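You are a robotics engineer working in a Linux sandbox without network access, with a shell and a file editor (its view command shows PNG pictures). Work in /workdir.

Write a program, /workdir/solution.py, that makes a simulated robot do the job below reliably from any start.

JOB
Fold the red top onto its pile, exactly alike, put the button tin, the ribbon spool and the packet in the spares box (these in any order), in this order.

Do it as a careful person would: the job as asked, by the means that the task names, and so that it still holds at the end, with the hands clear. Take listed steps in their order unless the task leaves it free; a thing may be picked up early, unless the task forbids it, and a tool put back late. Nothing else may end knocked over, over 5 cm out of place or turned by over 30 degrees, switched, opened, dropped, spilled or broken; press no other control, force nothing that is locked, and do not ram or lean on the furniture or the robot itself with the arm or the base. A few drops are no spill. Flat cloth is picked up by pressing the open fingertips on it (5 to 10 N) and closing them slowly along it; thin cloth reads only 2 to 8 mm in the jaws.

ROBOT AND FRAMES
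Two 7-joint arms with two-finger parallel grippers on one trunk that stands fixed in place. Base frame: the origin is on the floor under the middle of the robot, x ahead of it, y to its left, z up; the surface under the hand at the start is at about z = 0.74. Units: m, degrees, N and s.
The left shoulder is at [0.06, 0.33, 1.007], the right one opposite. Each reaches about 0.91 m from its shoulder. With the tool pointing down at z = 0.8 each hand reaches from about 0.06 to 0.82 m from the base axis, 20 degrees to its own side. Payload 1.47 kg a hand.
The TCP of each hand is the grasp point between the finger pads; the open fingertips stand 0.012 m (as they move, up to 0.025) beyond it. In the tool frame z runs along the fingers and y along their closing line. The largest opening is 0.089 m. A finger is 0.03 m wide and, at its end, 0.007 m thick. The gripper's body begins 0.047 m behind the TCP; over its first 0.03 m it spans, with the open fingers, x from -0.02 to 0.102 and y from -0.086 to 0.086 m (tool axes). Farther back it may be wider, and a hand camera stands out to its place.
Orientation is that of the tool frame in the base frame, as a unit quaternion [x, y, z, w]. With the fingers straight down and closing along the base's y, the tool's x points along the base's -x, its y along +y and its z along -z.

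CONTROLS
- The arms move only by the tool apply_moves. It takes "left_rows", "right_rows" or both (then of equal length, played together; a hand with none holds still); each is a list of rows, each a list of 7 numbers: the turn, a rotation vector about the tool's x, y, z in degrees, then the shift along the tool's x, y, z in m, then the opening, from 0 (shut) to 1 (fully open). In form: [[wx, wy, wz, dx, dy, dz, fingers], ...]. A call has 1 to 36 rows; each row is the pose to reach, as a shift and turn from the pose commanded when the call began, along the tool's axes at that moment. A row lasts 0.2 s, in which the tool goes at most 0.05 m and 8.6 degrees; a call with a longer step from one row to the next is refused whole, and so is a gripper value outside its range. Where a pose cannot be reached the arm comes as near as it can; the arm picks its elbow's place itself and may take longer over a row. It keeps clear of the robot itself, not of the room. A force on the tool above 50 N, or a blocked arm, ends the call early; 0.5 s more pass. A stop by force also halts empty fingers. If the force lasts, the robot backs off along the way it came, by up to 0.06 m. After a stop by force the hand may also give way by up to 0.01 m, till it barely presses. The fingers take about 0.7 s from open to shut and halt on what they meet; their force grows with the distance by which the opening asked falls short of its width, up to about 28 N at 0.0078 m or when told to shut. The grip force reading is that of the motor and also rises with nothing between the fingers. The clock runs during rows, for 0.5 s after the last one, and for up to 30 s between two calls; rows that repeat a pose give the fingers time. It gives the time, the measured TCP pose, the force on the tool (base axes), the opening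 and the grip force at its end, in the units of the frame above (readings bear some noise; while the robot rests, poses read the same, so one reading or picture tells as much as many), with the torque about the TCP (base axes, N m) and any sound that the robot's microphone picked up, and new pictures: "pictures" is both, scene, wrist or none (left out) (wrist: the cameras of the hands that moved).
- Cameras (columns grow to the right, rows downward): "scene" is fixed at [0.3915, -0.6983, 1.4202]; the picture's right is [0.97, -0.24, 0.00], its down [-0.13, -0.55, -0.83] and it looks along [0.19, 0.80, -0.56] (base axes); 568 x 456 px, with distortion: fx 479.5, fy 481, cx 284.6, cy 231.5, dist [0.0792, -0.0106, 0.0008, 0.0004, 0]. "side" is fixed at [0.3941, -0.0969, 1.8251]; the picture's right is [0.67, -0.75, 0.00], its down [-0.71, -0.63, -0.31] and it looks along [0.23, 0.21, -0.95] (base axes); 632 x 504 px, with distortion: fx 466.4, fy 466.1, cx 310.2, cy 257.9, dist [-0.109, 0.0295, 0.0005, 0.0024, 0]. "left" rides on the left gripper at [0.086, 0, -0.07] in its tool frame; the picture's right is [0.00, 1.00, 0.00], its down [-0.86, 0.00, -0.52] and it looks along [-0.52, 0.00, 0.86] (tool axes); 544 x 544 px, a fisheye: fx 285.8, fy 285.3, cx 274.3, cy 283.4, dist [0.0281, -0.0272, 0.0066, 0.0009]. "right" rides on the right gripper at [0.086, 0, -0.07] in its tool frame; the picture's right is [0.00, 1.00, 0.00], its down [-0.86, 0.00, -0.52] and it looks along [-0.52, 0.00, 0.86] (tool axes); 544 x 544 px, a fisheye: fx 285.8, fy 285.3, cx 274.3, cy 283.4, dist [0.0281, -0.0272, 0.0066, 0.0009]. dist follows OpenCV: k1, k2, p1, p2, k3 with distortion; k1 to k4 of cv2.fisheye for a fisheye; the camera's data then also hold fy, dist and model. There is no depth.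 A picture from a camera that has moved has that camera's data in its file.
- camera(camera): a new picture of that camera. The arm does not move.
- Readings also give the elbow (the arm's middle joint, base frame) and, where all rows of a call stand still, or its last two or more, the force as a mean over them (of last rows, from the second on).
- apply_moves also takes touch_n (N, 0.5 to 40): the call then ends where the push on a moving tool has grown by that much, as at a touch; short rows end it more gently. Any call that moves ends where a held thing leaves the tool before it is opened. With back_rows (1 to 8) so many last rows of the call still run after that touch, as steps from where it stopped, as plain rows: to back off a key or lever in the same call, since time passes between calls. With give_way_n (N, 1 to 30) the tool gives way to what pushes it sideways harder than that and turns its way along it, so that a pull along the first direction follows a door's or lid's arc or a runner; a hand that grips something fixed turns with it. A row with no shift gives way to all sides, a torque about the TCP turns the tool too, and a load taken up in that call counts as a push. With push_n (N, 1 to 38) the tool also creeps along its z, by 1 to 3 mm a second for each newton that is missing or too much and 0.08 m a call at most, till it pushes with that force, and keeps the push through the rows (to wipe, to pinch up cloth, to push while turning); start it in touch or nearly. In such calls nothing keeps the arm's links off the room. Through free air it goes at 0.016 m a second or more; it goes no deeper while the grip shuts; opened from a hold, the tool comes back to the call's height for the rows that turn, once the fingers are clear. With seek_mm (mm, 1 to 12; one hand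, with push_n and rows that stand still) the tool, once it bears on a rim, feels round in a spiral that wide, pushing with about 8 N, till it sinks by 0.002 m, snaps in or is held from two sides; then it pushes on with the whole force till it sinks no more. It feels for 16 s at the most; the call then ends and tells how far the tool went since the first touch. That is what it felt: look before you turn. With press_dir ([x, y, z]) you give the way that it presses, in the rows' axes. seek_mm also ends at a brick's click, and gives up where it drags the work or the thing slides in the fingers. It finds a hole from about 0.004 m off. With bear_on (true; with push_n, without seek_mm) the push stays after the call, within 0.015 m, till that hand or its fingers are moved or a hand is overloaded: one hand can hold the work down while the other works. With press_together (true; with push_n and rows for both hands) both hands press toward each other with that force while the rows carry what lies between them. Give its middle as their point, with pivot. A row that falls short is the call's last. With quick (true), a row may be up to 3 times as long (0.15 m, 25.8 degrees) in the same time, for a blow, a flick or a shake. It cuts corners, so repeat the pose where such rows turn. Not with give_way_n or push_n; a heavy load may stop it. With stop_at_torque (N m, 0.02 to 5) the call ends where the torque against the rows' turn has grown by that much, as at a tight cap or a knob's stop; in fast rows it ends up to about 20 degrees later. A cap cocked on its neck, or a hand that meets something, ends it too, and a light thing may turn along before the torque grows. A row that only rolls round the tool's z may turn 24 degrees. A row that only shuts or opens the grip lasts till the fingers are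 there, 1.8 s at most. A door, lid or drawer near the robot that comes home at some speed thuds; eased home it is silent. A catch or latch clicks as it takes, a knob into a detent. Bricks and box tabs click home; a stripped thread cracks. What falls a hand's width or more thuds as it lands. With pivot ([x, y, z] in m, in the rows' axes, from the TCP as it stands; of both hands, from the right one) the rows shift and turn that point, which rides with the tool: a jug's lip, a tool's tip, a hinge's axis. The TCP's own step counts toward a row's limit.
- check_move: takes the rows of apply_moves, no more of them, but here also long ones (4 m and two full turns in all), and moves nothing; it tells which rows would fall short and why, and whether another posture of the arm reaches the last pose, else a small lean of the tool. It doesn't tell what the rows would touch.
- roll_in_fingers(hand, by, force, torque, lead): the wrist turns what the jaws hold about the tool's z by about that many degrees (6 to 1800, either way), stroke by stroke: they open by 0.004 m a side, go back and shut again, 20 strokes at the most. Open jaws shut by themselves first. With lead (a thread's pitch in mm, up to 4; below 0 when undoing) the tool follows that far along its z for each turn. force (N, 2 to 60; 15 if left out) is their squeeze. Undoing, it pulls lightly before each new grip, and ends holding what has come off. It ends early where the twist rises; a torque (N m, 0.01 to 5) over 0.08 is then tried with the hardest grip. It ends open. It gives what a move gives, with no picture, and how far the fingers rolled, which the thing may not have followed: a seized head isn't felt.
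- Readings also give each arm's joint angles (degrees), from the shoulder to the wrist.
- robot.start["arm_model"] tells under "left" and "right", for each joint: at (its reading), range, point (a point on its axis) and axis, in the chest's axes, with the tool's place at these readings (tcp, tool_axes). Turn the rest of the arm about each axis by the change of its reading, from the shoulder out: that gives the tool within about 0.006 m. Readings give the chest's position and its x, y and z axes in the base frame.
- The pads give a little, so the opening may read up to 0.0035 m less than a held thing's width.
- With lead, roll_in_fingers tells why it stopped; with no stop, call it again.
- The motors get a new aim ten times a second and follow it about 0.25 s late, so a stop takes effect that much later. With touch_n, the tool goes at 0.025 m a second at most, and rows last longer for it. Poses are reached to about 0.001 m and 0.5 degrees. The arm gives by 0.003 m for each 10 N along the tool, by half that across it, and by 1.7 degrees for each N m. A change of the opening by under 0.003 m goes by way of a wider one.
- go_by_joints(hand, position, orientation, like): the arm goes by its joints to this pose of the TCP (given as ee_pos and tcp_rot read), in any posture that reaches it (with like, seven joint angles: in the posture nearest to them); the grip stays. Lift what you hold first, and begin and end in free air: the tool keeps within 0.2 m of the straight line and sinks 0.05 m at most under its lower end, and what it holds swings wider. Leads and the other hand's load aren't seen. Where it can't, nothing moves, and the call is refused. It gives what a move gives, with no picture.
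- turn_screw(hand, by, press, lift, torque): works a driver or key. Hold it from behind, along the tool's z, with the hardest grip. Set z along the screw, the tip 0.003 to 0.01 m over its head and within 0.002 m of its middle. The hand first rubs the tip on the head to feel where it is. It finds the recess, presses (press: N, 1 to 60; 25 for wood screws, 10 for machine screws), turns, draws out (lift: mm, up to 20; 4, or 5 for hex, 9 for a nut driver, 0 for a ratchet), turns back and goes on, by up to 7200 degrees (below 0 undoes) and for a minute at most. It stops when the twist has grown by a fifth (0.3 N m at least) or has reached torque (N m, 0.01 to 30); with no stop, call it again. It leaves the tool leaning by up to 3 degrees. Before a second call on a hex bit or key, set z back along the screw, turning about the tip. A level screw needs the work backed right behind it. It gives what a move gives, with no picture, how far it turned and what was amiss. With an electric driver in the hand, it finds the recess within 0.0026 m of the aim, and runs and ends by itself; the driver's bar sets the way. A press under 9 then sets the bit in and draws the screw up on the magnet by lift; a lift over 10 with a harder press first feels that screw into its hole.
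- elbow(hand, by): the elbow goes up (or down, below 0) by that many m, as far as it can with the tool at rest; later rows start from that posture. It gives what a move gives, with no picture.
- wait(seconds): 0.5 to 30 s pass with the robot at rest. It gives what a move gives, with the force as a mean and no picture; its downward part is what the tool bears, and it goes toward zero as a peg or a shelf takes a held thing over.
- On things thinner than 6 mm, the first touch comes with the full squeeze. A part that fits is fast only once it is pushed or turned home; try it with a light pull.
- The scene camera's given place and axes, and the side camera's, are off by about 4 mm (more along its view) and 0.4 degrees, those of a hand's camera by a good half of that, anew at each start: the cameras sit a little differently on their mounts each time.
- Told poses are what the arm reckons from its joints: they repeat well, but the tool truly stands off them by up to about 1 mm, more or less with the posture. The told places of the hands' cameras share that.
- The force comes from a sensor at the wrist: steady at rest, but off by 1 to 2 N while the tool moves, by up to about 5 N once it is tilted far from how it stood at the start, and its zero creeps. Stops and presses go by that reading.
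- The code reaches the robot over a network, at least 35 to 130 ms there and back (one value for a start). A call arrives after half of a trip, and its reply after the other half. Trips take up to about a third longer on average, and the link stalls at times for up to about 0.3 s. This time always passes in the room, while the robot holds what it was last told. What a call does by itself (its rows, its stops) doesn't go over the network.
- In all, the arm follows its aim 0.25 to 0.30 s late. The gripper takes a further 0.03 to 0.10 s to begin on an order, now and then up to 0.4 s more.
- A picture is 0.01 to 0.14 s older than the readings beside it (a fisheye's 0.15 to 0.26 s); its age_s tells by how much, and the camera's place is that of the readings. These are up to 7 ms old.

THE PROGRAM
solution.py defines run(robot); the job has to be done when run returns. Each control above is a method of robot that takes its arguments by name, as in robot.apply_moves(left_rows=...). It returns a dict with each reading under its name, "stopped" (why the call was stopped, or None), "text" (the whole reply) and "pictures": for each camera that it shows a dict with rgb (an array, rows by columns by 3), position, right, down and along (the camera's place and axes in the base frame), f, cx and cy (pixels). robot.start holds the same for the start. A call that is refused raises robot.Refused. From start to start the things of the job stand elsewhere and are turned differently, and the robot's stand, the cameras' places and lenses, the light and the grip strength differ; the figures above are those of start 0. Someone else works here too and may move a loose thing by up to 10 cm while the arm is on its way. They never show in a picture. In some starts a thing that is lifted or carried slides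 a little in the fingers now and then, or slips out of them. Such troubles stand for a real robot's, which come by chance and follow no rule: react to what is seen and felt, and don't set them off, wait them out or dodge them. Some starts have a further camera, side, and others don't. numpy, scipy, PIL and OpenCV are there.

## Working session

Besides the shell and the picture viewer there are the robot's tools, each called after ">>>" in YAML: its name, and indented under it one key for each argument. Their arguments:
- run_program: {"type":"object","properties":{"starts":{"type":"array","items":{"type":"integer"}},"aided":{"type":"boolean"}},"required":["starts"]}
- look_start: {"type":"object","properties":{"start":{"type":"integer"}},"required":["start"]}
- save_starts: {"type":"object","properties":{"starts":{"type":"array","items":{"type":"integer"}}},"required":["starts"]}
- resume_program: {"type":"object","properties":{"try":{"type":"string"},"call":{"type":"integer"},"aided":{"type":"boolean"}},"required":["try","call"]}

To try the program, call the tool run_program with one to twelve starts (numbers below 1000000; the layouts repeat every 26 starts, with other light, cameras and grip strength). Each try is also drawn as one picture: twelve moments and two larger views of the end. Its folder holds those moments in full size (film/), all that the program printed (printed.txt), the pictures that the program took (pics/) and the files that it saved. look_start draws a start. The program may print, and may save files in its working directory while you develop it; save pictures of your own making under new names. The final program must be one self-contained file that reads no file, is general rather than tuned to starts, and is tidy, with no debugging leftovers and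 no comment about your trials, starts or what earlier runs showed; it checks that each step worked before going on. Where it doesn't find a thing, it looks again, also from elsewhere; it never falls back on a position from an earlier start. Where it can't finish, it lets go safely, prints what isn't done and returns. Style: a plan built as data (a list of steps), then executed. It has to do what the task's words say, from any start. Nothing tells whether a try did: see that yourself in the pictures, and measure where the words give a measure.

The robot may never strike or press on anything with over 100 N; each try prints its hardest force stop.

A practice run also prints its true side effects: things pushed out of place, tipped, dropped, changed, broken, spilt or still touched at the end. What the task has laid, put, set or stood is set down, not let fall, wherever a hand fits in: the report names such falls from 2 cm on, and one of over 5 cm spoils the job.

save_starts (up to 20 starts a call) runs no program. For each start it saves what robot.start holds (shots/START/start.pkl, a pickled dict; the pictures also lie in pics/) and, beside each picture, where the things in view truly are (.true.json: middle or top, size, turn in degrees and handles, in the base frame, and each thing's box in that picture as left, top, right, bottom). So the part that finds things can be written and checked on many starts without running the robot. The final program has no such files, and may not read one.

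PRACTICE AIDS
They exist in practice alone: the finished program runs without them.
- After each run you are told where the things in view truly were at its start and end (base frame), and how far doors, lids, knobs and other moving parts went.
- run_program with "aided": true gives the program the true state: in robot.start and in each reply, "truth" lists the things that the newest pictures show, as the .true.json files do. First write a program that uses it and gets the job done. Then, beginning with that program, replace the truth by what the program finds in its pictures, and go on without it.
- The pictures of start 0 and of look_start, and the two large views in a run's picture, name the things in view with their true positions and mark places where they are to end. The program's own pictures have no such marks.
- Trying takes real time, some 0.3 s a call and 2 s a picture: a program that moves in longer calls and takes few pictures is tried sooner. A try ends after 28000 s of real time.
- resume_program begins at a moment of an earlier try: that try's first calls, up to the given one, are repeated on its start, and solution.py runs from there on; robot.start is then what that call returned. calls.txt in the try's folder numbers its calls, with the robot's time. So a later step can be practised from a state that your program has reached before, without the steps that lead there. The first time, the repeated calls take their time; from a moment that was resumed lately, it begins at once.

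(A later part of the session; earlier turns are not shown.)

```bash
cd /workdir/dev; cat c4_plan.py hook.py e19.py mk.sh
```

```text
# ---------------------------------------------------------------- the plan

Step = namedtuple("Step", "what act check arguments", defaults=[()])
TRIES = 4


def plan(arms):
    table = Table(arms)
    top = Top(arms, table)
    return [
        Step("find the red top, its pile and the spares", top.survey, top.is_found),
        Step("make room for folding", table.clear, table.is_clear, [top.needs]),
        Step("spread the top out", top.spread, top.is_spread),
        Step("turn it face down", top.turn_over, top.is_face_down),
        Step("draw it near", top.draw_near, top.is_near),
        Step("smooth it", top.smooth, top.is_near),
        Step("fold in the right sleeve", top.fold_sleeve, top.is_sleeve_in, [SIDE["right"]]),
        Step("fold in the left sleeve", top.fold_sleeve, top.is_sleeve_in, [SIDE["left"]]),
        Step("fold in the right seam", top.fold_seam, top.is_seam_in, [SIDE["right"]]),
        Step("fold in the left seam", top.fold_seam, top.is_seam_in, [SIDE["left"]]),
        Step("fold the top in half", top.halve, top.is_halved),
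        Step("lay it on its pile", top.stack, top.is_stacked),
        Step("square it with the pile", top.square_up, top.is_square),
        *[Step(f"put the {thing.name} in the spares box", table.put_away, table.is_boxed, [thing]) for thing in table.spares],
    ]


def attempt(arms, step, action):
    """Run a step's action or check; after trouble, let go safely."""
    try:
        return action(*step.arguments)
    except (Trouble, arms.robot.Refused) as trouble:
        print(f"{step.what}: {trouble}")
        arms.let_go()
        return False


def run(robot):
    """Do the steps in order. Where a check fails, go on after the last step whose check still holds."""
    arms = Arms(robot)
    steps = plan(arms)
    tries, done = [0] * len(steps), 0
    while done < len(steps) and tries[done] < TRIES:
        tries[done] += 1
        attempt(arms, steps[done], steps[done].act)
        done += 1
        while done > 0 and not attempt(arms, steps[done - 1], steps[done - 1].check):
            done -= 1
    arms.let_go()
    print("Not done: " + "; ".join(step.what for step in steps[done:]) if steps[done:] else "All done.")
import time, traceback
def log(*a):
    with open('log.txt','a') as f: _print(*[np.round(v,3).tolist() if isinstance(v,(float,np.ndarray)) else v for v in a],file=f)
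class Spy:
    def __init__(s,robot): s.r=robot; s.truth=robot.start.get('truth'); s.start=robot.start; s.Refused=robot.Refused; s.fresh=False; s.t0=time.time(); s.text=''
    def __getattr__(s,name):
        def call(**k):
            r=getattr(s.r,name)(**k)
            if r.get('truth'): s.truth=r['truth']; s.fresh|=name=='camera'
            if name=='apply_moves':
                t=[l for l in r['text'].split('\n') if l.strip() and not l.startswith(('left_','right_','chest','time'))]
                t=' '.join(t)
                if 'reach' in t or 'short' in t or (r['stopped'] and 'as was asked' not in t): log('   TEXT',t[:260],r['left_joint angles'],r['right_joint angles'])
            return r
        return call
def note(self,tag,*a):
    A=self.arms; S=A.robot; r=A.reading
    for cam in ('scene','side'):
        if any(isinstance(x,str) and x==cam for x in a): S.camera(camera=cam)
    log(f"[{tag}] {r['time']:.0f}/{time.time()-S.t0:.0f}",*[f"{h[0]}:{np.round(A.state[h][:3],3).tolist()} y{A.state[h][3]:.0f} l{np.round(A.state[h][4:6]).astype(int).tolist()} Fz{A.force(h)[2]:.0f} w{A.width(h)*1000:.1f} j{r[h+'_joint angles'][2]:.0f}".replace(', ',',') for h in HANDS if A.width(h)<0.08],*a)
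    if S.fresh:
        S.fresh=False; o=[]
        for t in S.truth:
            if isinstance(self,Table):
                for th in [self.box,*self.spares]:
                    if th.name==t['name'] and 'centre' in t and th.xy is not None and getattr(th,'score',None) is not None:
                        o.append(f"{th.name[-4:]} {th.score:.2f} {np.round((th.xy-t['centre'][:2])*1000).astype(int)}"+(f"a{wrap(th.angle-t['yaw'],90):.0f}" if len(th.size)>1 else '')+(f" t{t['tilt']}" if t['tilt'] else '')); th.score=None
            elif t['name']=='red top': log('   top',str(t['own_corners']).replace(' ',''),'neck',t['neck'],'open',t['lies_open'],'z',t['top_z']); tag=='end' and log('   corners',t['corners'],t['centre'])
        if o: log('   ',' | '.join(o))
Top.note=Table.note=note
def which(robot): return min(KEYS,key=lambda k:np.linalg.norm(np.array(KEYS[k])-robot.start['left_ee_pos']))
_run=run; _attempt=attempt
def attempt(arms,step,action):
    r=_attempt(arms,step,action)
    if action==step.check and not r: log('TROUBLE check failed:',step.what)
    return r
_print=print
def print(*a): _print(*a); log('PRINT',*a)
def run(robot):
    try: main(Spy(robot))
    except Exception: log(traceback.format_exc()[-400:]); print('failed')
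_move=Arms.move
def move(self,*w,**k):
    try: return _move(self,*w,**k)
    except Trouble as e:
        r=self.reading; log('   MOVE TROUBLE',e,*[(h,np.round(w[-1][h],3).tolist(),np.round(self.state[h],3).tolist(),r[h+'_joint angles'],r[h+'_wrist_force']) for h in HANDS if h in w[-1]]); raise
Arms.move=move

V.update(down=-0.01,starget=0.054,sback=0.035,slow=0.013,ssweep=0.02,fold=0.2,drag=0.045,slift=0.015,limit=0.85,tail=0.55,bite=0.028,flean=30,smooth=0.402,edge=0.089,fsweep=0.008,
  kbite=0.045,kend=0.02,ksweep=0.012,klift=0.004,off=(0,0),again=0,pat=0)
VAR={28:dict(pat=1,bite=0.02,slow=0.02,ssweep=0.01,starget=0.06),29:dict(again=1,ksweep=0.03,klift=0.012),30:dict(bite=0.02,off=(0,0.02),down=0.02,slow=0.025),31:dict(tail=0.65,off=(0.015,-0.015),flean=45,kbite=0.038),
 32:dict(bite=0.02,tail=0.65,pat=2,fsweep=0.03,kend=0.03),33:dict(flean=45,fsweep=0.02,ksweep=0.03,kend=0.028),36:dict(pat=2,down=0.03,kbite=0.038,starget=0.062),45:dict(again=1,sback=0.05,slow=0.02,pat=1),
 38:dict(bite=0.036,off=(-0.02,0),flean=15,fsweep=0.025),40:dict(limit=0.77,ksweep=0.03),37:dict(pat=1),43:dict(slift=0.004,down=0.045,slow=0.02,ssweep=0.008,ksweep=0,pat=1)}
_sq,_halve,_spread=Top.square_up,Top.halve,Top.spread
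def pats(self,hand,pts,z,yaw):
    for xy,grip in pts:
        d={hand:reach(hand,xy,z,yaw,grip=grip,level=True)}
        self.arms.move(raised(d,0.05),{**raised(d),'rows':3}); self.arms.move({hand:pose(),'rows':4},push_n=10); self.arms.lift_off(); self.note('pat','scene')
def square_up(self):
    _sq(self); p=self.table.pile
    if V['pat']: self.is_stacked(); pats(self,'right',[(p.xy+turned(q,p.angle),g) for q,g in(((0.02,0.001),0.5),((-0.085,0.05),0.6),((-0.085,-0.05),0.6))],p.level+0.018,180+p.angle)
def halve(self):
    t=self.flat
    if V['pat']==2: pats(self,'left',[(t.at(0.1,0),0.5),(t.at(0.14,0),0.5),(t.at(t.length-0.03,0),0.8)],TABLE+0.008,180+t.angle); self.is_sleeve_in(1)
    _halve(self)
def spread(self):
    _spread(self)
    if V['again']: V['again']=0; self.is_spread(); _spread(self)
Top.square_up,Top.halve,Top.spread=square_up,halve,spread
def main(robot):
    s=which(robot); V.update(VAR[s]); log(s,VAR[s]); _run(robot)
cd /workdir/dev; python mkkeys.py; cat c1_base.py c1b_things.py c3_spares.py c2_cloth.py c4_plan.py keys.py hook.py $1 > ../solution.py
```

```bash
cd /workdir/dev; cat c1b_things.py c3_spares.py; cat show.py dig.py mkkeys.py t_on.py
```

```text
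class Thing:
    """A rigid thing, known by its outline and by the looks of bands along it.

    A band is (look, from, to, weight), in metres outward from the outline.
    """

    def __init__(self, name, size, level, least, *bands):
        self.name, self.size, self.level, self.least, self.bands = name, size, TABLE + level, least, bands
        self.angles = [0] if len(size) == 1 else range(0, 90, 3) if size[0] == size[1] else range(0, 180, 6)
        self.xy, self.angle = None, 0

    def outside(self, offsets, angle):
        """How far places, given from its middle, lie outside its outline."""
        if len(self.size) == 1:
            return np.linalg.norm(offsets, axis=-1) - self.size[0] / 2
        return (abs(offsets @ np.array([unit(angle), unit(angle + 90)]).T) - np.divide(self.size, 2)).max(-1)

    def spot(self, picture, near=None, within=0.13):
        """Look for it in a picture and note its place; tells whether it was there."""
        step = 0.0025 if near is None else 0.001
        spans = [(0.25, 0.98), (-0.75, 0.5)] if near is None else np.add.outer(near, np.array([-1, 1]) * (within + self.size[0]))
        xy = grid(*spans, step)
        fields = looks(picture, xy, self.level)
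        half = round((0.7 * self.size[0] + 0.01) / step) * step
        offsets = grid((-half, half + step / 2), (-half, half + step / 2), step)
        allowed = ndimage.minimum_filter(fields["seen"], round(1.2 * self.size[0] / step))
        if near is not None:
            allowed &= np.linalg.norm(xy - near, axis=2) < within

        def side_fit(distance, way):
            facing = offsets @ way > 0.5 * np.linalg.norm(offsets, axis=2)
            masks = [facing * np.clip(np.minimum(distance - low, high - distance) / step + 0.5, 0, 1)
                     for _, low, high, _ in self.bands]
            return sum(cv2.filter2D(fields[look], -1, np.float32(weight * mask / mask.sum()))
                       for (look, _, _, weight), mask in zip(self.bands, masks))

        def fit(angle):
            distance = self.outside(offsets, angle)
            sides = [side_fit(distance, unit(angle + turn)) for turn in range(0, 360, 90)]
            return allowed * (np.min(sides, axis=0) + np.mean(sides, axis=0)) / 2

        angle = max(self.angles[::2 if near is None else 1], key=lambda angle: fit(angle).max())
        scores = fit(angle)
        self.score = scores.max()
        if scores.max() < self.least:
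            return False
        best = xy.reshape(-1, 2)[scores.argmax()]
        self.xy = xy[(scores > 0.85 * scores.max()) & (np.linalg.norm(xy - best, axis=2) < 0.02)].mean(0)
        self.angle = angle
        return True


class Pile(Thing):
    """Folded tops, measured by the places that they cover and by those of the topmost print."""

    def __init__(self, patch, level, printed):
        xy, angle, size = rectangle(patch)
        super().__init__("pile", size, level - TABLE, 0)
        self.xy, self.angle, self.patch, self.pattern = xy, angle, patch, printed


def looks(picture, xy, z):
    """How teal, how warm (wood or orange) and how white each place is."""
    red, green, blue = np.moveaxis(cv2.GaussianBlur(tints(picture, xy, z), (0, 0), 0.6) + 1e-3, -1, 0)
    return {"teal": np.clip((0.76 * green - red) / 0.1, 0, 1),
            "warm": np.clip(np.minimum(red / blue - 1.2, 3 * (0.95 - blue / green)) / 0.3, 0, 1),
            "white": np.minimum(red, blue),
            "seen": green > 0.002}


def spares():
    return [Thing("ribbon spool", (0.044,), 0.029, 0.14, ("white", -0.005, 0, 1), ("white", 0, 0.005, -1), ("warm", -0.005, 0, -0.5)),
            Thing("button tin", (0.04,), 0.018, 0.35, ("teal", -0.01, 0, 1), ("teal", 0, 0.01, -0.5)),
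            Thing("packet", (0.055, 0.035), 0.025, 0.75, ("warm", -0.004, 0, 0.8), ("warm", -1, -0.006, -1), ("white", -1, -0.006, 0.5))]


def spares_box():
    return Thing("spares box", (0.14, 0.14), 0.043, 0.5, ("warm", -0.008, 0, 1), ("warm", 0, 0.008, -0.7))


def rectangle(patch):
    """Middle, heading of the long side (the one nearest to ahead) and size of the rectangle around a patch."""
    middle, size, angle = cv2.minAreaRect(patch.astype(np.float32))
    return np.array(middle), wrap(angle + 90 * (size[1] > size[0]), 180), sorted(size, reverse=True)


def squareness(patch):
    return len(patch) * 0.002 ** 2 / np.prod(rectangle(patch)[2])


def level_at(xy, first, second):
    """The height of a patterned surface: the level on which two pictures of it agree best."""
    places = xy + grid((-0.07, 0.07), (-0.06, 0.06), 0.002)
    return max(np.arange(TABLE, TABLE + 0.16, 0.002), key=lambda z: np.corrcoef(
        [sample(picture, places, z)[..., 1].ravel() for picture in (first, second)])[0, 1])


class Table:
    """What is known of the things on the table, and the handling of the small ones."""

    VIEWS = [("right", (0.6, -0.17)), ("left", (0.6, 0.15)), ("right", (0.6, -0.45)),
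             ("right", (0.42, -0.15)), ("left", (0.44, 0.3))]
    PLACES = {"ribbon spool": (0.033, 0.023), "button tin": (-0.034, 0.024), "packet": (0, -0.027)}  # in the box

    def __init__(self, arms):
        self.arms = arms
        self.spares, self.box = spares(), spares_box()
        self.pile = self.overview = None

    def note(self, *a):
        pass

    def views(self):
        return (self.arms.look(hand, xy, 1.1) for hand, xy in self.VIEWS)

    def find(self, *things):
        for picture in self.views():
            things = [thing for thing in things if not thing.spot(picture)]
            self.note("find")
            if not things:
                return picture
        raise Trouble(f"the {things[0].name} isn't in view")

    def view_pile(self, xy):
        """Measure the red cloth at a place, from beside it and from above."""
        beside = self.arms.look("right", xy + (0.09, 0.03), 1.05)
        above = self.arms.look("right", xy - (0.02, 0), 1.05)
        level = level_at(xy, beside, above)
        patches = red_patches(above, (level + (self.pile.level if self.pile else level)) / 2 - 0.003)
        if not patches:
            raise Trouble("the pile isn't in view")
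        patch = min(patches, key=lambda other: length(other.mean(0) - xy))
        return Pile(patch, level, pattern(above, patch, level))

    def find_pile(self):
        """The pile is the square one among the red things."""
        seen = (patch.mean(0) for picture in self.views() for patch in red_patches(picture, TABLE + 0.06)
                if squareness(patch) > 0.77)
        for xy in chain([self.pile.xy] if self.pile else [], seen):
            pile = self.view_pile(xy)
            self.note("pile", pile.xy, pile.angle, np.array(pile.size), pile.level, squareness(pile.patch))
            if squareness(pile.patch) > 0.86 and length(pile.xy - xy) < 0.05:
                self.pile = pile
                return
        raise Trouble("the pile isn't in view")

    def free_place(self, picture, hand, thing, taken):
        """A bare, even place near a thing that the hand reaches, away from where taken() is true."""
        xy = grid((0.42, 0.86), (self.pile.xy[1] - 0.2, 0.2), 0.004)
        fields = looks(picture, xy, TABLE + 0.01)
        uneven = ndimage.morphological_gradient(fields["white"], 3) > 0.12
        room = 0.004 * ndimage.distance_transform_edt(np.pad(~uneven & fields["seen"], 1))[1:-1, 1:-1]
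        for other in [self.box, self.pile, *self.spares]:
            room = np.minimum(room, other.outside(xy - other.xy, other.angle) - 0.05 * (other is self.pile))
        far = np.linalg.norm(xy - SHOULDER[hand][:2], axis=2) - 0.72
        cost = np.linalg.norm(xy - thing.xy, axis=2) - 12 * np.minimum(room, 0.058) + 4 * np.maximum(far, 0) + 9 * taken(xy)
        return xy.reshape(-1, 2)[cost.argmin()]

    def hold_on(self, hand, thing):
        """The turn of the hand that leaves it most room around a thing, and the thing's width that way."""
        easy = heading(thing.xy - SHOULDER[hand][:2]) + 180
        if len(thing.size) == 1:
            holds = [(easy + turn, thing.size[0]) for turn in range(-90, 91, 10)]
        else:
            holds = [(easy + wrap(thing.angle + 90 * turn - easy), thing.size[1 - turn % 2]) for turn in range(4)]

        def merit(hold):
            yaw, width = hold

            def points(along, across):
                return thing.xy + [a * side * unit(yaw + 90) - b * unit(yaw) for a in along for b in across for side in (-1, 1)]

            fingers = points(width / 2 + np.array([0.004, 0.012, 0.02, 0.028]), (-0.015, 0, 0.015))
            room = min(abs(other.outside(fingers - other.xy, other.angle)).min()
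                       for other in [self.box, *self.spares] if other is not thing)
            body = self.pile.outside(points((0, 0.08), (-0.03, 0.04, 0.11)) - self.pile.xy, self.pile.angle).min()
            return 3 * min(room, 0.015) + min(body, 0.02) - width - (abs(yaw - easy) / 300) ** 4

        return max(holds, key=merit)

    def close_look(self, hand, thing, over):
        """Find a thing from just above it, or from beside that if glare hides it."""
        for aside in (0, 0.06, -0.06):
            place = over[:2] + aside * unit(over[3] + 90)
            self.arms.move({hand: reach(hand, place, over[2] + abs(aside) / 2, over[3], over[4:6], over[6])}, {hand: pose()})
            if thing.spot(self.arms.picture(hand), thing.xy, 0.06):
                self.arms.move({hand: over})
                return
            self.note("gone", thing.name, thing.score)
        raise Trouble(f"the {thing.name} is no longer there")

    def pick(self, hand, thing):
        """Take a thing up; tells the pose in which it was gripped."""
        arms = self.arms
        for _ in range(4):
            expected = thing.xy
            yaw, width = self.hold_on(hand, thing)
            over = reach(hand, thing.xy, TABLE + 0.11, yaw, grip=min(1, (width + 0.026) / JAW))
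            arms.move({hand: reach(hand, thing.xy, TABLE + 0.16, yaw)})
            self.close_look(hand, thing, over)
            self.note("over", thing.name, thing.xy - expected)
            if length(thing.xy - expected) < 0.012:
                break
        over[:2], over[2] = thing.xy, TABLE + 0.045
        over[3] += wrap(thing.angle - yaw, 90) * (len(thing.size) > 1)
        arms.move({hand: over})
        ground = arms.touch(hand, TABLE + 0.012, TABLE - 0.012)
        if ground > TABLE + 0.014:
            self.note("landed", ground)
            raise Trouble(f"a finger came down on something beside the {thing.name}")
        over[6] = width / JAW
        over[2] = ground + 0.004 + clearance(over)
        arms.move({hand: pose(z=over[2])}, {hand: pose(grip=over[6] - 0.15), "rows": 4}, {hand: pose(grip=0)})
        self.note("gripped", ground)
        if not width - 0.022 < arms.width(hand) < width + 0.008:
            raise Trouble(f"the fingers didn't get the {thing.name}")
        return over, over[2] - ground

    def put(self, hand, held, xy, yaw, highest):
        """Carry what is held low over the table and set it down; tells whether it came low enough."""
        arms, (grasp, rise) = self.arms, held
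        lean = turned(grasp[4:6], yaw - grasp[3])
        arms.move({hand: pose(z=TABLE + 0.048 + rise)}, {hand: pose(xy, TABLE + 0.056 + rise, yaw, lean)}, speed=0.15)
        self.note("carried")
        if arms.width(hand) < 0.012:
            raise Trouble("the hand is empty")
        arms.touch(hand, TABLE + 0.02 + rise, TABLE - 0.006 + rise)
        self.note("down", arms.state[hand][2] - rise)
        if arms.state[hand][2] - rise > highest:
            return False
        arms.move({hand: pose(z=arms.state[hand][2] + 0.001, grip=(arms.width(hand) + 0.011) / JAW), "rows": 2},
                  {hand: pose(), "rows": 3}, {hand: pose(z=TABLE + 0.07), "speed": 0.1})
        return True

    def carry(self, hand, thing, xy, angle=None):
        held = self.pick(hand, thing)
        yaw = held[0][3]
        if angle is not None:
            yaw = 180 + angle + wrap(yaw - thing.angle, 180) * (len(thing.size) > 1)
        if not self.put(hand, held, xy, yaw, TABLE + 0.028):
            self.put(hand, held, held[0][:2], held[0][3], math.inf)
            raise Trouble(f"the place for the {thing.name} wasn't free")
        thing.xy = xy

    def find_all(self):
        self.overview = self.find(self.box, *self.spares)
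        return True

    def is_clear(self, taken):
        return self.find_all() and not any(taken(thing.xy) for thing in self.spares)

    def clear(self, taken):
        """Move the spares aside that lie where taken() is true."""
        in_the_way = [thing for thing in self.spares if taken(thing.xy)]
        for thing in sorted(in_the_way, key=lambda thing: length(thing.xy - SHOULDER["right"][:2])):
            far = {hand: length(thing.xy - SHOULDER[hand][:2]) for hand in HANDS}
            hand = "left" if far["right"] > max(0.79, far["left"]) else "right"
            self.carry(hand, thing, self.free_place(self.overview, hand, thing, lambda xy: taken(xy, 0.025)))

    def is_boxed(self, thing):
        """Look into the box: tells whether the thing lies in it."""
        for _ in range(2):
            picture = self.arms.look("right", self.box.xy - (0.08, 0), 1.0)
            if self.box.spot(picture, self.box.xy, 0.05):
                seen = [spare for spare in self.spares if spare.spot(picture)]
                self.note("box")
                if thing not in seen:
                    self.find(thing)
                return self.box.outside(thing.xy - self.box.xy, self.box.angle) < -0.016
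            self.find(self.box)
        raise Trouble("the spares box isn't in view")

    def put_away(self, thing):
        if not self.is_boxed(thing):
            angle = wrap(self.box.angle, 90)
            self.carry("right", thing, self.box.xy + turned(self.PLACES[thing.name], angle), angle)
"""show.py RUN idx [starts]: a.png = cloth stages (chosen indices of the looks after the first lay; E = on the pile; S = from the scene camera)"""
import sys,glob,re,subprocess,os
from geo import *; from mont import mont; from fin import fin,br,PILES
run=sys.argv[1]; D=sorted(glob.glob(f'/workdir/runs/{run}_start*'),key=lambda d:int(re.search(r'start(\d+)',d).group(1)))
if len(sys.argv)>3: D=[d for d in D if d.split('start')[1] in sys.argv[3].split(',')]
idx=sys.argv[2].split(','); A=[];L=[]; w=int(os.environ.get('W',300)); res=0.6/w
pos=lambda f:np.array(json.load(open(f[:-3]+'json'))['position'])
for d in D:
    s=int(re.search(r'start(\d+)',d).group(1)); P=PILES[s%26]
    r=[f for f in sorted(glob.glob(d+'/pics/*_right.png'))[1:] if np.linalg.norm(pos(f)[:2]-(P[0]+0.066,P[1]))<0.05 and abs(pos(f)[2]-1.144)<0.01]
    l=[f for f in sorted(glob.glob(d+'/pics/*_left.png'))[1:] if pos(f)[2]>1.21][2:]; l=[f for i,f in enumerate(l) if i==0 or int(f[-12:-9])>int(l[i-1][-12:-9])+1]
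    for i in idx:
        im,lab=np.zeros((w,w,3),np.uint8),''
        if i=='E':
            if len(r)>1 or (r and os.environ.get('R')): im=fin(r[-1],z=0.828,half=0.16); lab=r[-1][-13:-10]
        elif i=='S':
            f=sorted(glob.glob(d+'/pics/*_scene.png'))[-1]; p=load(f); c=project(p,[*P[:2],0.8]); n=int(p['f']*0.36/np.linalg.norm(p['position']-[*P[:2],0.8]))
            im=br(cv2.getRectSubPix(p['rgb'],(n,n),tuple(map(float,c)))[...,::-1])
        elif -len(l)<=int(i)<len(l):
            p=load(l[int(i)]); y=p['position'][1]; X0=0.28 if p['position'][0]>0.65 else 0.16
            im=grid(br(ortho(p,z=0.745,x0=X0,x1=X0+0.6,y0=y-0.3,y1=y+0.3,res=res)[...,::-1]),X0+0.6,y+0.3,res); lab=l[int(i)][-12:-9]
        A.append(im); L.append(f'{s} {lab}')
mont(A,'/workdir/dev/'+os.environ.get('O','a')+'.png',max(1,(1800//w)//len(idx))*len(idx),w,L)
import sys,glob,re,ast
for d in sorted(glob.glob(f'/workdir/runs/{sys.argv[1]}_start*')):
    L=open(d+'/log.txt').read().split('\n'); o=[d.split('start')[1]]
    for i,l in enumerate(L):
        nx=L[i+1] if i+1<len(L) else ''
        neck=ast.literal_eval(re.search(r'neck (\[.*?\])',nx).group(1)) if 'neck' in nx else None
        H=[ast.literal_eval(x) for x in re.findall(r'[lr]:(\[.*?\])',l)]
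        if l.startswith('[yoke') and neck: o.append(f'yoke {1000*(neck[0]-H[0][0]):.0f},{1000*(neck[2]-H[0][2]):.0f}')
        if l.startswith(('[apex','[down')) and neck: o.append(f'{l[1]}{neck[1]*1000:.0f}')
        if l.startswith('[look') and neck and len(sys.argv)>2: o.append(f'n{neck[1]*1000:.0f}')
        if l.startswith('[side'):
            m=re.findall(r'-?\d+\.\d+',l); o.append('| a%.0f c%.0f R'%(float(m[2]),1000*float(m[3]))+','.join('%.0f'%(1000*float(x)) for x in m[5:10])+' L'+','.join('%.0f'%(1000*float(x)) for x in m[10:15]))
        if l.startswith('[packet'): o.append('| pk '+' '.join(l.split()[2:])+' '+' '.join(re.findall(r'w\d+\.\d',nx)))
        if l.startswith('[hang') and neck: o.append(f'hang {1000*(neck[1]-(H[0][1]+H[1][1])/2):.0f},{1000*(neck[2]-H[0][2]):.0f}')
        if l.startswith(('[end','[pat')) and neck: o.append(l[1]+'z%.0f'%(1000*(float(nx.split()[-1])-(0.811 if neck[2]>0.8 else 0.74))))
        if l.startswith('[offset'): o.append(' '.join(l.split()[2:]))
        if 'TEXT' in l or 'Trouble:' in l or 'Error' in l or 'Slipped:' in l or 'Crumpled:' in l or 'TROUBLE' in l or 'PRINT' in l: o.append('!! '+l[:150])
    print(*o)
import geo,os
open('keys.py','w').write('KEYS='+str({int(s):list(geo.start(s)['left_ee_pos']) for s in os.listdir('../shots')})+'\n')
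import sys,re
from geo import *
G={}; exec(open('c1_base.py').read()+open('c1b_things.py').read(),G); globals().update({k:v for k,v in G.items() if k not in('project',)})
exec(open('piles.py').read())
pos=lambda f:np.array(json.load(open(f[:-3]+'json'))['position'])
for d in sorted(glob.glob(f'/workdir/runs/{sys.argv[1]}_start*')):
    s=int(re.search(r'start(\d+)',d).group(1)); P=PILES[s%26]; R=sorted(glob.glob(d+'/pics/*_right.png'))[1:]
    o=[s,'first',[(round(len(q)*4e-6,3),round(squareness(q),2)) for q in red_patches(load(R[0]),0.8)]]
    r=[f for f in R if np.linalg.norm(pos(f)[:2]-(P[0]+0.066,P[1]))<0.05 and abs(pos(f)[2]-1.144)<0.01]
    for f,z in zip((r[0],r[-1])[:len(r)],(0.8,0.822)):
        p=load(f); q=min(red_patches(p,z),key=lambda q:length(q.mean(0)-P[:2])); zz=z+(0.003 if z==0.8 else 0.02)
        pr=pattern(p,q[np.linalg.norm(q-q.mean(0),axis=1)<0.085],zz); w,V=np.linalg.eigh(np.cov(pr.T)); a=P[2]+90
        u,v=(q-P[:2])@unit(a),(q-P[:2])@unit(a+90)
        cuts=np.linspace(-0.085,0.06,12); sl=np.polyfit(cuts,[(v[abs(u-c)<0.003].max()+v[abs(u-c)<0.003].min())/2 for c in cuts],1)[0]
        o+=['| sq%.2f'%squareness(q),'ext',np.round(1000*np.array([u.min(),u.max(),v.min(),v.max()])).astype(int),'sl%.1f'%np.degrees(sl),'print',np.round(1000*np.array([(pr.mean(0)-P[:2])@unit(a),(pr.mean(0)-P[:2])@unit(a+90)])).astype(int),'%.1f'%wrap(heading(V[:,1])-a,180),len(pr)]
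    print(*[str(x).replace('np.float64','') for x in o])
```

```bash
cd /workdir/dev; W=225 python show.py 024 -2,-1,E,S; python dig.py 024 | cut -c1-1500; cat ../runs/024_start33/log.txt | cut -c1-330
```

```text
28 | a-15 c0 R81,78,75,92,129 L192,228,160,161,162 | a-14 c-6 R88,86,85,106,141 L90,85,86,96,136 | a-14 c-6 R87,86,87,86,80 L90,85,89,104,147 | a-15 c-4 R88,87,88,87,81 L90,86,90,103,112 | pk 0.189 0.21 -0.186 0.177 w8.8 w8.4 hang -9,-181 ez40 [0.004, 0.003] 0.004 0.92 ez40 [0.002, 0.002] 0.004 0.924 pz31 pz31 pz31 ez31 [0.0, 0.002] 0.006 0.915 !! PRINT All done.
29 | a-13 c0 R89,86,85,93,97 L182,227,153,154,158 | a-13 c0 R89,87,86,93,95 L89,86,88,115,142 | a-13 c0 R89,87,87,93,95 L89,86,88,115,142 | a-16 c0 R92,89,89,98,101 L89,88,87,83,74 | pk 0.196 0.209 -0.158 0.185 w7.7 w9.6 hang 5,-198 ez43 [0.002, 0.016] 0.016 0.92 ez41 [0.002, 0.003] 0.016 0.894 !! PRINT All done.
30 | a-5 c0 R79,83,86,125,147 L182,232,153,151,153 | a-4 c-6 R87,92,96,138,161 L86,91,98,107,118 | a-3 c-6 R88,92,97,97,93 L87,91,98,108,118 | a-5 c-6 R87,92,97,92,88 L88,92,97,98,98 | pk 0.186 0.213 2.079 0.207 w7.8 w9.2 hang -10,-173 ez34 [-0.004, 0.019] 0.028 0.918 ez38 [-0.002, 0.005] 0.028 0.891 !! PRINT All done.
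31 | a-14 c0 R90,88,86,107,117 L184,229,150,149,152 | a-14 c-2 R92,89,87,107,114 L93,87,89,95,100 | a-12 c0 R92,91,88,85,72 L93,88,91,100,108 | a-16 c-4 R92,90,89,90,85 L92,89,90,89,76 | pk 0.195 0.214 3.532 0.18 w6.4 w7.2 hang -12,-198 ez35 [0.036, -0.018] 0.032 0.902 ez49 [0.016, -0.002] 0.026 0.913 !! PRINT All done.
32 | a-7 c0 R79,75,70,92,125 L190,225,160,161,164 | a-5 c-4 R88,84,81,109,141 L88,85,83,86,87 | a-3 c-2 R87,86,82,73,56 L89,86,83,91,93 | a-3 c-2 R88,85,82,72,56 L88,85,84,89,93 pz32 pz32 pz31 | a-2 c-4 R88,86,83,74,57 L88,87,84,97,104 | pk 0.198 0.209 1.279 0.18 w8.4 w9.5 hang -16,-200 ez39 [0.007, -0.0] 0.008 0.92 ez39 [0.006, 0.001] 0.008 0.928 pz38 pz38 pz37 ez37 [0.004, -0.002] 0.01 0.914 !! PRINT All done.
33 | a-14 c0 R86,82,81,111,128 L199,223,156,157,159 | a-15 c-2 R90,86,85,115,130 L90,86,86,112,132 | a-13 c-2 R91,87,85,74,60 L90,85,88,121,139 | a-15 c-4 R91,88,88,92,89 L89,88,87,82,64 | pk 0.187 0.197 1.664 0.185 w8.8 w8.4 hang -10,-190 ez37 [0.002, 0.0] 0.009 0.915 ez37 [0.002, -0.0] 0.009 0.914 !! PRINT All done.
36 | a-15 c0 R79,86,94,110,126 L206,235,167,170,168 | a-14 c2 R83,91,99,116,133 L84,91,100,115,123 | a-11 c4 R84,91,93,91,80 L85,90,96,112,119 | a-12 c2 R84,91,93,91,81 L85,90,95,88,63 pz38 pz38 pz34 | a-12 c2 R86,93,95,93,86 L88,93,96,90,74 | pk 0.189 0.212 1.124 0.203 w7.7 w8.9 hang 1,-188 ez37 [0.011, 0.01] 0.011 0.905 ez36 [0.003, 0.004] 0.011 0.907 pz36 pz36 pz35 ez35 [0.001, 0.004] 0.011 0.907 !! PRINT put the ribbon spool in the spares box: the fingers didn't get the ribbon spool !! TROUBLE check failed: put the ribbon spool in the spares box ez35 [0.001, 0.004] 0.011 0.907 !! PRINT All done.
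37 | a-21 c0 R92,88,83,122,120 L188,233,157,157,161 | a-19 c6 R89,87,85,125,110 L90,87,85,89,125 | a-17 c8 R90,87,84,70,71 L90,87,84,87,124 | a-22 c6 R90,87,85,75,78 L90,88,84,74,71 | pk 0.196 0.203 1.043 0.177 w9.2 w9.2 hang -5,-177 ez40 [-0.015, 0.008] 0.012 0.931 ez36 [-0.014, 0.003] 0.013 0.928 pz36 pz35 pz35 ez35 [-0.014, 0.003] 0.016 0.926 !! PRINT All done.
38 | a-4 c0 R85,81,81,120,115 L186,216,151,152,150 | a-5 c-2 R89,84,83,120,117 L88,85,83,113,126 | a-4 c-4 R87,86,85,80,71 L87,86,85,123,123 | a-5 c-4 R88,85,86,84,78 L87,87,85,84,77 | pk 0.19 0.206 -0.321 0.181 w8.7 w8.4 hang -2,-184 ez39 [-0.024, 0.01] 0.022 0.912 ez34 [-0.016, 0.002] 0.014 0.921 !! PRINT All done.
40 | a-8 c8 R89,82,82,145,100 L109,205,130,129,127 | a-7 c6 R93,86,87,154,104 L93,90,89,95,95 | a-6 c8 R92,87,90,80,78 L93,90,93,105,114 | a-7 c4 R93,86,89,80,75 L91,92,85,79,65 | pk 0.187 0.204 -2.546 0.188 w8.0 w8.0 hang 2,-192 ez54 [0.024, -0.01] 0.023 0.864 ez50 [-0.008, -0.0] 0.029 0.868 !! PRINT put the button tin in the spares box: the fingers didn't get the button tin !! TROUBLE check failed: put the button tin in the spares box !! PRINT All done.
43 !!    TEXT right hand out of reach, approached as far as the arm can: row 9 (row 9: the arm is stretched; short by 0.017 m and 0.0 degrees) right joints  | a-9 c0 R72,88,103,129,145 L183,217,145,146,147 | a-10 c-10 R78,92,106,128,142 L79,91,108,138,151 | a-7 c-6 R77,91,96,101,93 L80,89,100,127,135 | a-12 c-8 R78,92,96,99,87 L82,90,99,102,87 | pk 0.191 0.211 2.834 0.204 w7.6 w8.7 hang -7,-190 ez40 [0.013, -0.005] 0.017 0.852 ez38 [0.0, -0.004] 0.018 0.848 pz38 pz37 pz33 ez33 [-0.001, -0.003] 0.016 0.85 !! PRINT All done.
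45 | a-14 c0 R84,82,80,105,135 L198,232,158,157,158 | a-13 c-4 R89,87,86,112,142 L90,86,87,98,134 | a-12 c-4 R89,87,89,93,93 L90,86,88,104,133 !! PRINT fold in the left seam: the fingers caught too little cloth | a-12 c-4 R90,87,89,94,93 L89,86,89,104,134 !! TROUBLE check failed: fold in the left seam | a-12 c-4 R90,87,89,93,93 L89,86,88,104,134 !! PRINT fold in the left seam: the fingers caught too little cloth | a-12 c-2 R90,87,89,94,94 L90,87,89,114,139 !! TROUBLE check failed: fold in the left seam | a-12 c-4 R89,87,89,93,93 L90,87,89,115,137 | a-12 c-4 R90,87,89,94,93 L89,87,89,111,135 !! TROUBLE check failed: fold in the left seam | a-12 c-4 R90,87,89,93,93 L89,87,89,112,135 !! PRINT fold in the left seam: the fingers caught too little cloth | a-12 c-4 R90,88,90,94,94 L90,88,90,120,144 !! TROUBLE check failed: fold in the left seam | a-12 c-4 R90,88,89,94,93 L90,87,89,120,143 !! PRINT Not done: fold in the left seam; fold the top in half; lay it on its pile; square it with the pile; put the ribbon spool in the spares box; put 
33 {'flean': 45, 'fsweep': 0.02, 'ksweep': 0.03, 'kend': 0.028}
[pile] 13/25 [0.356, -0.346] -4.764 [0.217, 0.183] 0.804 0.924
[lane] 14/29 0.187 0.528 [0.255, 0.248] -13.856
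   top [[0.414,0.015,0.741],[0.417,0.088,0.741],[0.526,0.128,0.741],[0.337,0.052,0.741]] neck [0.456, 0.174, 0.745] open 0.2 z 0.851
[find] 16/37
     tin 0.93 [ 1 -1] | pool 0.52 [1 0] | cket 1.02 [ 1 -3]a-3 |  box 0.76 [2 5]a-1
[over] 26/53 l:[0.765,0.03,0.85] y156 l[15,-6] Fz0 w60.8 j6 packet [0.001, 0.001]
    cket 1.09 [ 2 -2]a-3
[gripped] 33/64 l:[0.767,0.031,0.749] y156 l[15,-6] Fz1 w34.4 j6 0.742
[carried] 37/71 l:[0.472,-0.134,0.803] y156 l[15,-6] Fz0 w34.4 j2
[down] 42/80 l:[0.471,-0.133,0.749] y156 l[15,-6] Fz1 w34.4 j0 0.742
[find] 48/97
     tin 0.94 [-1  0] | pool 0.51 [0 0] | cket 1.07 [6 1]a0 |  box 0.74 [1 6]a-1
[shut] 59/180 l:[0.343,0.062,0.747] y157 l[19,-8] Fz6 w3.6 j25 r:[0.51,0.129,0.747] y120 l[-10,17] Fz5 w2.8 j16
   top [[0.413,0.016,0.741],[0.417,0.088,0.741],[0.513,0.127,0.741],[0.349,0.06,0.741]] neck [0.456, 0.174, 0.745] open 0.19 z 0.85
[taut] 67/383 l:[0.475,0.431,1.14] y46 l[0,0] Fz0 w3.2 j-64 r:[0.365,-0.016,1.14] y206 l[0,0] Fz0 w2.8 j24 0.23 1.2 3.9 scene
   top [[0.44,0.332,0.844],[0.35,0.056,0.85],[0.375,-0.001,1.132],[0.471,0.428,1.126]] neck [0.448, 0.203, 1.052] open 0.2 z 1.154
[release] 72/484 l:[0.574,0.402,0.748] y46 l[0,0] Fz4 w3.2 j-105 r:[0.466,-0.037,0.748] y206 l[0,0] Fz2 w2.8 j20
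[look] 82/555
   top [[0.276,0.389,0.742],[0.196,0.092,0.753],[0.465,-0.026,0.752],[0.571,0.386,0.752]] neck [0.468, 0.196, 0.742] open 0.72 z 0.768
[spread] 82/555 [0.539, 0.165] 166.274 0.314 0.157
[page] 82/555 0.282 0.609
[shut] 93/623 l:[0.295,0.354,0.746] y256 l[-3,-11] Fz7 w4.0 j24 r:[0.235,0.114,0.746] y76 l[3,12] Fz6 w3.2 j8
[release] 98/731 l:[0.887,0.209,0.748] y256 l[36,-5] Fz4 w3.6 j18 r:[0.826,-0.033,0.75] y76 l[28,11] Fz3 w3.2 j-7
[look] 107/814
   top [[0.927,0.228,0.754],[0.874,-0.065,0.763],[0.551,-0.075,0.747],[0.659,0.352,0.753]] neck [0.519, 0.161, 0.742] open 0.92 z 0.763
[turned] 107/814 [0.511, 0.163] -12.196 0.411 0.012 0.156 0.232 0.236
[slid] 115/917
[look] 121/959
   top [[0.681,0.301,0.754],[0.618,0.007,0.764],[0.296,0.005,0.749],[0.414,0.429,0.752]] neck [0.264, 0.245, 0.742] open 0.93 z 0.764
[turned] 121/959 [0.26, 0.248] -14.411 0.414 0.01 0.159 0.235 0.235
[look] 125/967
   top [[0.681,0.301,0.754],[0.618,0.007,0.764],[0.296,0.005,0.749],[0.414,0.429,0.752]] neck [0.264, 0.245, 0.742] open 0.93 z 0.764
[turned] 125/967 [0.262, 0.249] -14.372 0.412 0.01 0.156 0.236 0.232
[shut] 130/1025 l:[0.329,0.021,0.743] y166 l[0,0] Fz6 w3.6 j26
[release] 133/1077 l:[0.377,0.246,0.765] y166 l[-11,-44] Fz-0 w3.6 j-6
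[look] 140/1113
   top [[0.681,0.301,0.754],[0.575,0.025,0.761],[0.363,0.264,0.766],[0.414,0.429,0.752]] neck [0.264, 0.244, 0.742] open 0.73 z 0.768
[side] 140/1113 [0.264, 0.246] -14.29 [0.0, 0.011] [[0.086, 0.082, 0.081, 0.111, 0.128], [0.199, 0.223, 0.156, 0.157, 0.159]]
[shut] 146/1171 l:[0.423,0.415,0.743] y166 l[0,0] Fz9 w3.6 j-5
[release] 148/1214 l:[0.358,0.199,0.775] y166 l[11,44] Fz2 w3.6 j34
[look] 153/1251
   top [[0.64,0.295,0.756],[0.578,0.026,0.762],[0.36,0.248,0.762],[0.336,0.196,0.755]] neck [0.264, 0.245, 0.742] open 0.54 z 0.772
[side] 153/1251 [0.266, 0.25] -14.677 [-0.002, 0.009] [[0.09, 0.086, 0.085, 0.115, 0.13], [0.09, 0.086, 0.086, 0.112, 0.132]]
[shut] 159/1317 l:[0.554,0.059,0.743] y166 l[0,0] Fz5 w2.8 j16
[release] 162/1369 l:[0.599,0.104,0.753] y165 l[-11,-44] Fz2 w2.8 j38
[look] 169/1408
   top [[0.637,0.311,0.756],[0.658,0.154,0.775],[0.364,0.245,0.762],[0.342,0.192,0.753]] neck [0.268, 0.24, 0.742] open 0.51 z 0.781
[side] 169/1408 [0.269, 0.246] -12.657 [-0.002, 0.01] [[0.091, 0.087, 0.085, 0.074, 0.06], [0.09, 0.085, 0.088, 0.121, 0.139]]
[shut] 175/1451 l:[0.608,0.286,0.743] y167 l[0,0] Fz6 w2.8 j-4
[release] 177/1489 l:[0.642,0.219,0.753] y167 l[10,44] Fz2 w2.8 j-22
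[look] 183/1542
   top [[0.654,0.154,0.764],[0.645,0.118,0.77],[0.376,0.247,0.763],[0.353,0.195,0.752]] neck [0.274, 0.243, 0.742] open 0.49 z 0.773
[side] 183/1542 [0.275, 0.25] -14.586 [-0.004, 0.01] [[0.091, 0.088, 0.088, 0.092, 0.089], [0.089, 0.088, 0.087, 0.082, 0.064]]
[shut] 193/1618 l:[0.647,0.195,0.748] y256 l[-3,-12] Fz6 w4.4 j-25 r:[0.622,0.092,0.748] y76 l[3,12] Fz6 w4.8 j-0
[release] 197/1706 l:[0.325,0.293,0.766] y255 l[-3,-12] Fz1 w4.4 j-37 r:[0.298,0.189,0.766] y75 l[3,12] Fz1 w4.4 j1
[look] 204/1775
   top [[0.288,0.263,0.752],[0.256,0.225,0.757],[0.356,0.256,0.759],[0.335,0.2,0.751]] neck [0.261, 0.246, 0.742] open 0.26 z 0.786
[pile] 210/1786 [0.356, -0.346] -4.236 [0.218, 0.181] 0.802 0.923
[packet] 210/1786 0.187 0.197 1.664 0.185
[shut] 221/1882 l:[0.428,0.286,0.749] y257 l[-9,-10] Fz7 w8.8 j-32 r:[0.4,0.149,0.75] y77 l[-3,13] Fz7 w8.4 j-16
[hang] 224/1954 l:[0.331,0.308,1.045] y257 l[-3,-12] Fz0 w8.4 j-21 r:[0.3,0.17,1.045] y77 l[3,12] Fz0 w7.6 j-26 scene
   top [[0.297,0.279,0.887],[0.297,0.21,0.867],[0.324,0.273,0.939],[0.307,0.206,0.946]] neck [0.321, 0.229, 0.855] open 0.09 z 1.071
[release] 232/2138 l:[0.297,-0.271,0.83] y266 l[-1,-12] Fz2 w8.4 j4 r:[0.287,-0.412,0.83] y86 l[1,12] Fz2 w8.0 j-63
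[end] 244/2197 scene 0.038 602
   top [[0.432,-0.309,0.824],[0.442,-0.399,0.822],[0.387,-0.311,0.841],[0.387,-0.383,0.821]] neck [0.459, -0.364, 0.813] open 0.28 z 0.848
   corners [[0.455, -0.264, 0.816], [0.262, -0.245, 0.824], [0.247, -0.427, 0.828], [0.441, -0.45, 0.829]] [0.347, -0.345, 0.825]
[offset] 244/2197 [0.002, 0.0] 0.009 0.915
[end] 247/2206 scene 0.038 606
   top [[0.432,-0.309,0.824],[0.442,-0.399,0.822],[0.387,-0.311,0.841],[0.387,-0.383,0.821]] neck [0.459, -0.364, 0.813] open 0.28 z 0.848
   corners [[0.455, -0.264, 0.816], [0.262, -0.245, 0.824], [0.247, -0.427, 0.828], [0.441, -0.45, 0.829]] [0.347, -0.345, 0.825]
[offset] 247/2206 [0.002, -0.0] 0.009 0.914
[box] 250/2214
     tin 0.90 [ 0 -2] | pool 0.46 [2 2] | cket 1.09 [ 7 -4]a0 |  box 0.92 [1 0]a-1
[over] 258/2228 r:[0.596,-0.157,0.85] y198 l[0,0] Fz0 w69.6 j7 ribbon spool [-0.003, -0.002]
    pool 0.66 [-1  0]
[gripped] 265/2239 r:[0.592,-0.157,0.753] y198 l[0,0] Fz1 w43.6 j6 0.749
[carried] 267/2244 r:[0.652,-0.324,0.799] y180 l[0,0] Fz0 w43.6 j-0
[down] 270/2251 r:[0.654,-0.324,0.757] y180 l[0,0] Fz1 w43.6 j-0 0.753
[box] 276/2263
     tin 0.89 [ 0 -2] | pool 0.51 [2 1] | cket 1.04 [ 5 -2]a0 |  box 0.92 [1 1]a-1
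[box] 280/2273
     tin 0.88 [ 0 -2] | pool 0.53 [1 0] | cket 1.08 [ 6 -3]a0 |  box 0.92 [1 1]a-1
[over] 289/2286 r:[0.76,-0.21,0.85] y190 l[4,1] Fz1 w65.6 j3 button tin [0.001, 0.004]
     tin 0.92 [1 2]
[gripped] 296/2297 r:[0.76,-0.206,0.745] y190 l[4,1] Fz3 w39.6 j3 0.741
[carried] 299/2302 r:[0.585,-0.322,0.801] y180 l[4,0] Fz0 w39.6 j0
[down] 302/2308 r:[0.586,-0.323,0.759] y180 l[4,0] Fz1 w39.6 j0 0.754
[box] 307/2320
     tin 0.94 [-2  2] | pool 0.55 [1 0] | cket 1.03 [ 6 -4]a0 |  box 0.91 [1 0]a-1
[box] 311/2330
     tin 0.93 [-1  3] | pool 0.53 [2 0] | cket 1.09 [ 6 -3]a0 |  box 0.92 [2 0]a-1
[over] 319/2343 r:[0.475,-0.135,0.85] y156 l[0,0] Fz0 w61.2 j14 packet [-0.001, 0.002]
    cket 1.11 [ 5 -1]a0
[gripped] 327/2354 r:[0.474,-0.133,0.745] y156 l[0,0] Fz1 w34.4 j12 0.74
[carried] 330/2361 r:[0.62,-0.374,0.8] y180 l[0,0] Fz1 w34.4 j6
[down] 333/2367 r:[0.621,-0.373,0.757] y180 l[0,0] Fz1 w34.4 j6 0.753
[box] 338/2377
     tin 0.95 [-2  3] | pool 0.56 [1 0] | cket 1.32 [-1  0]a0 |  box 0.91 [1 0]a-1
PRINT All done.
```

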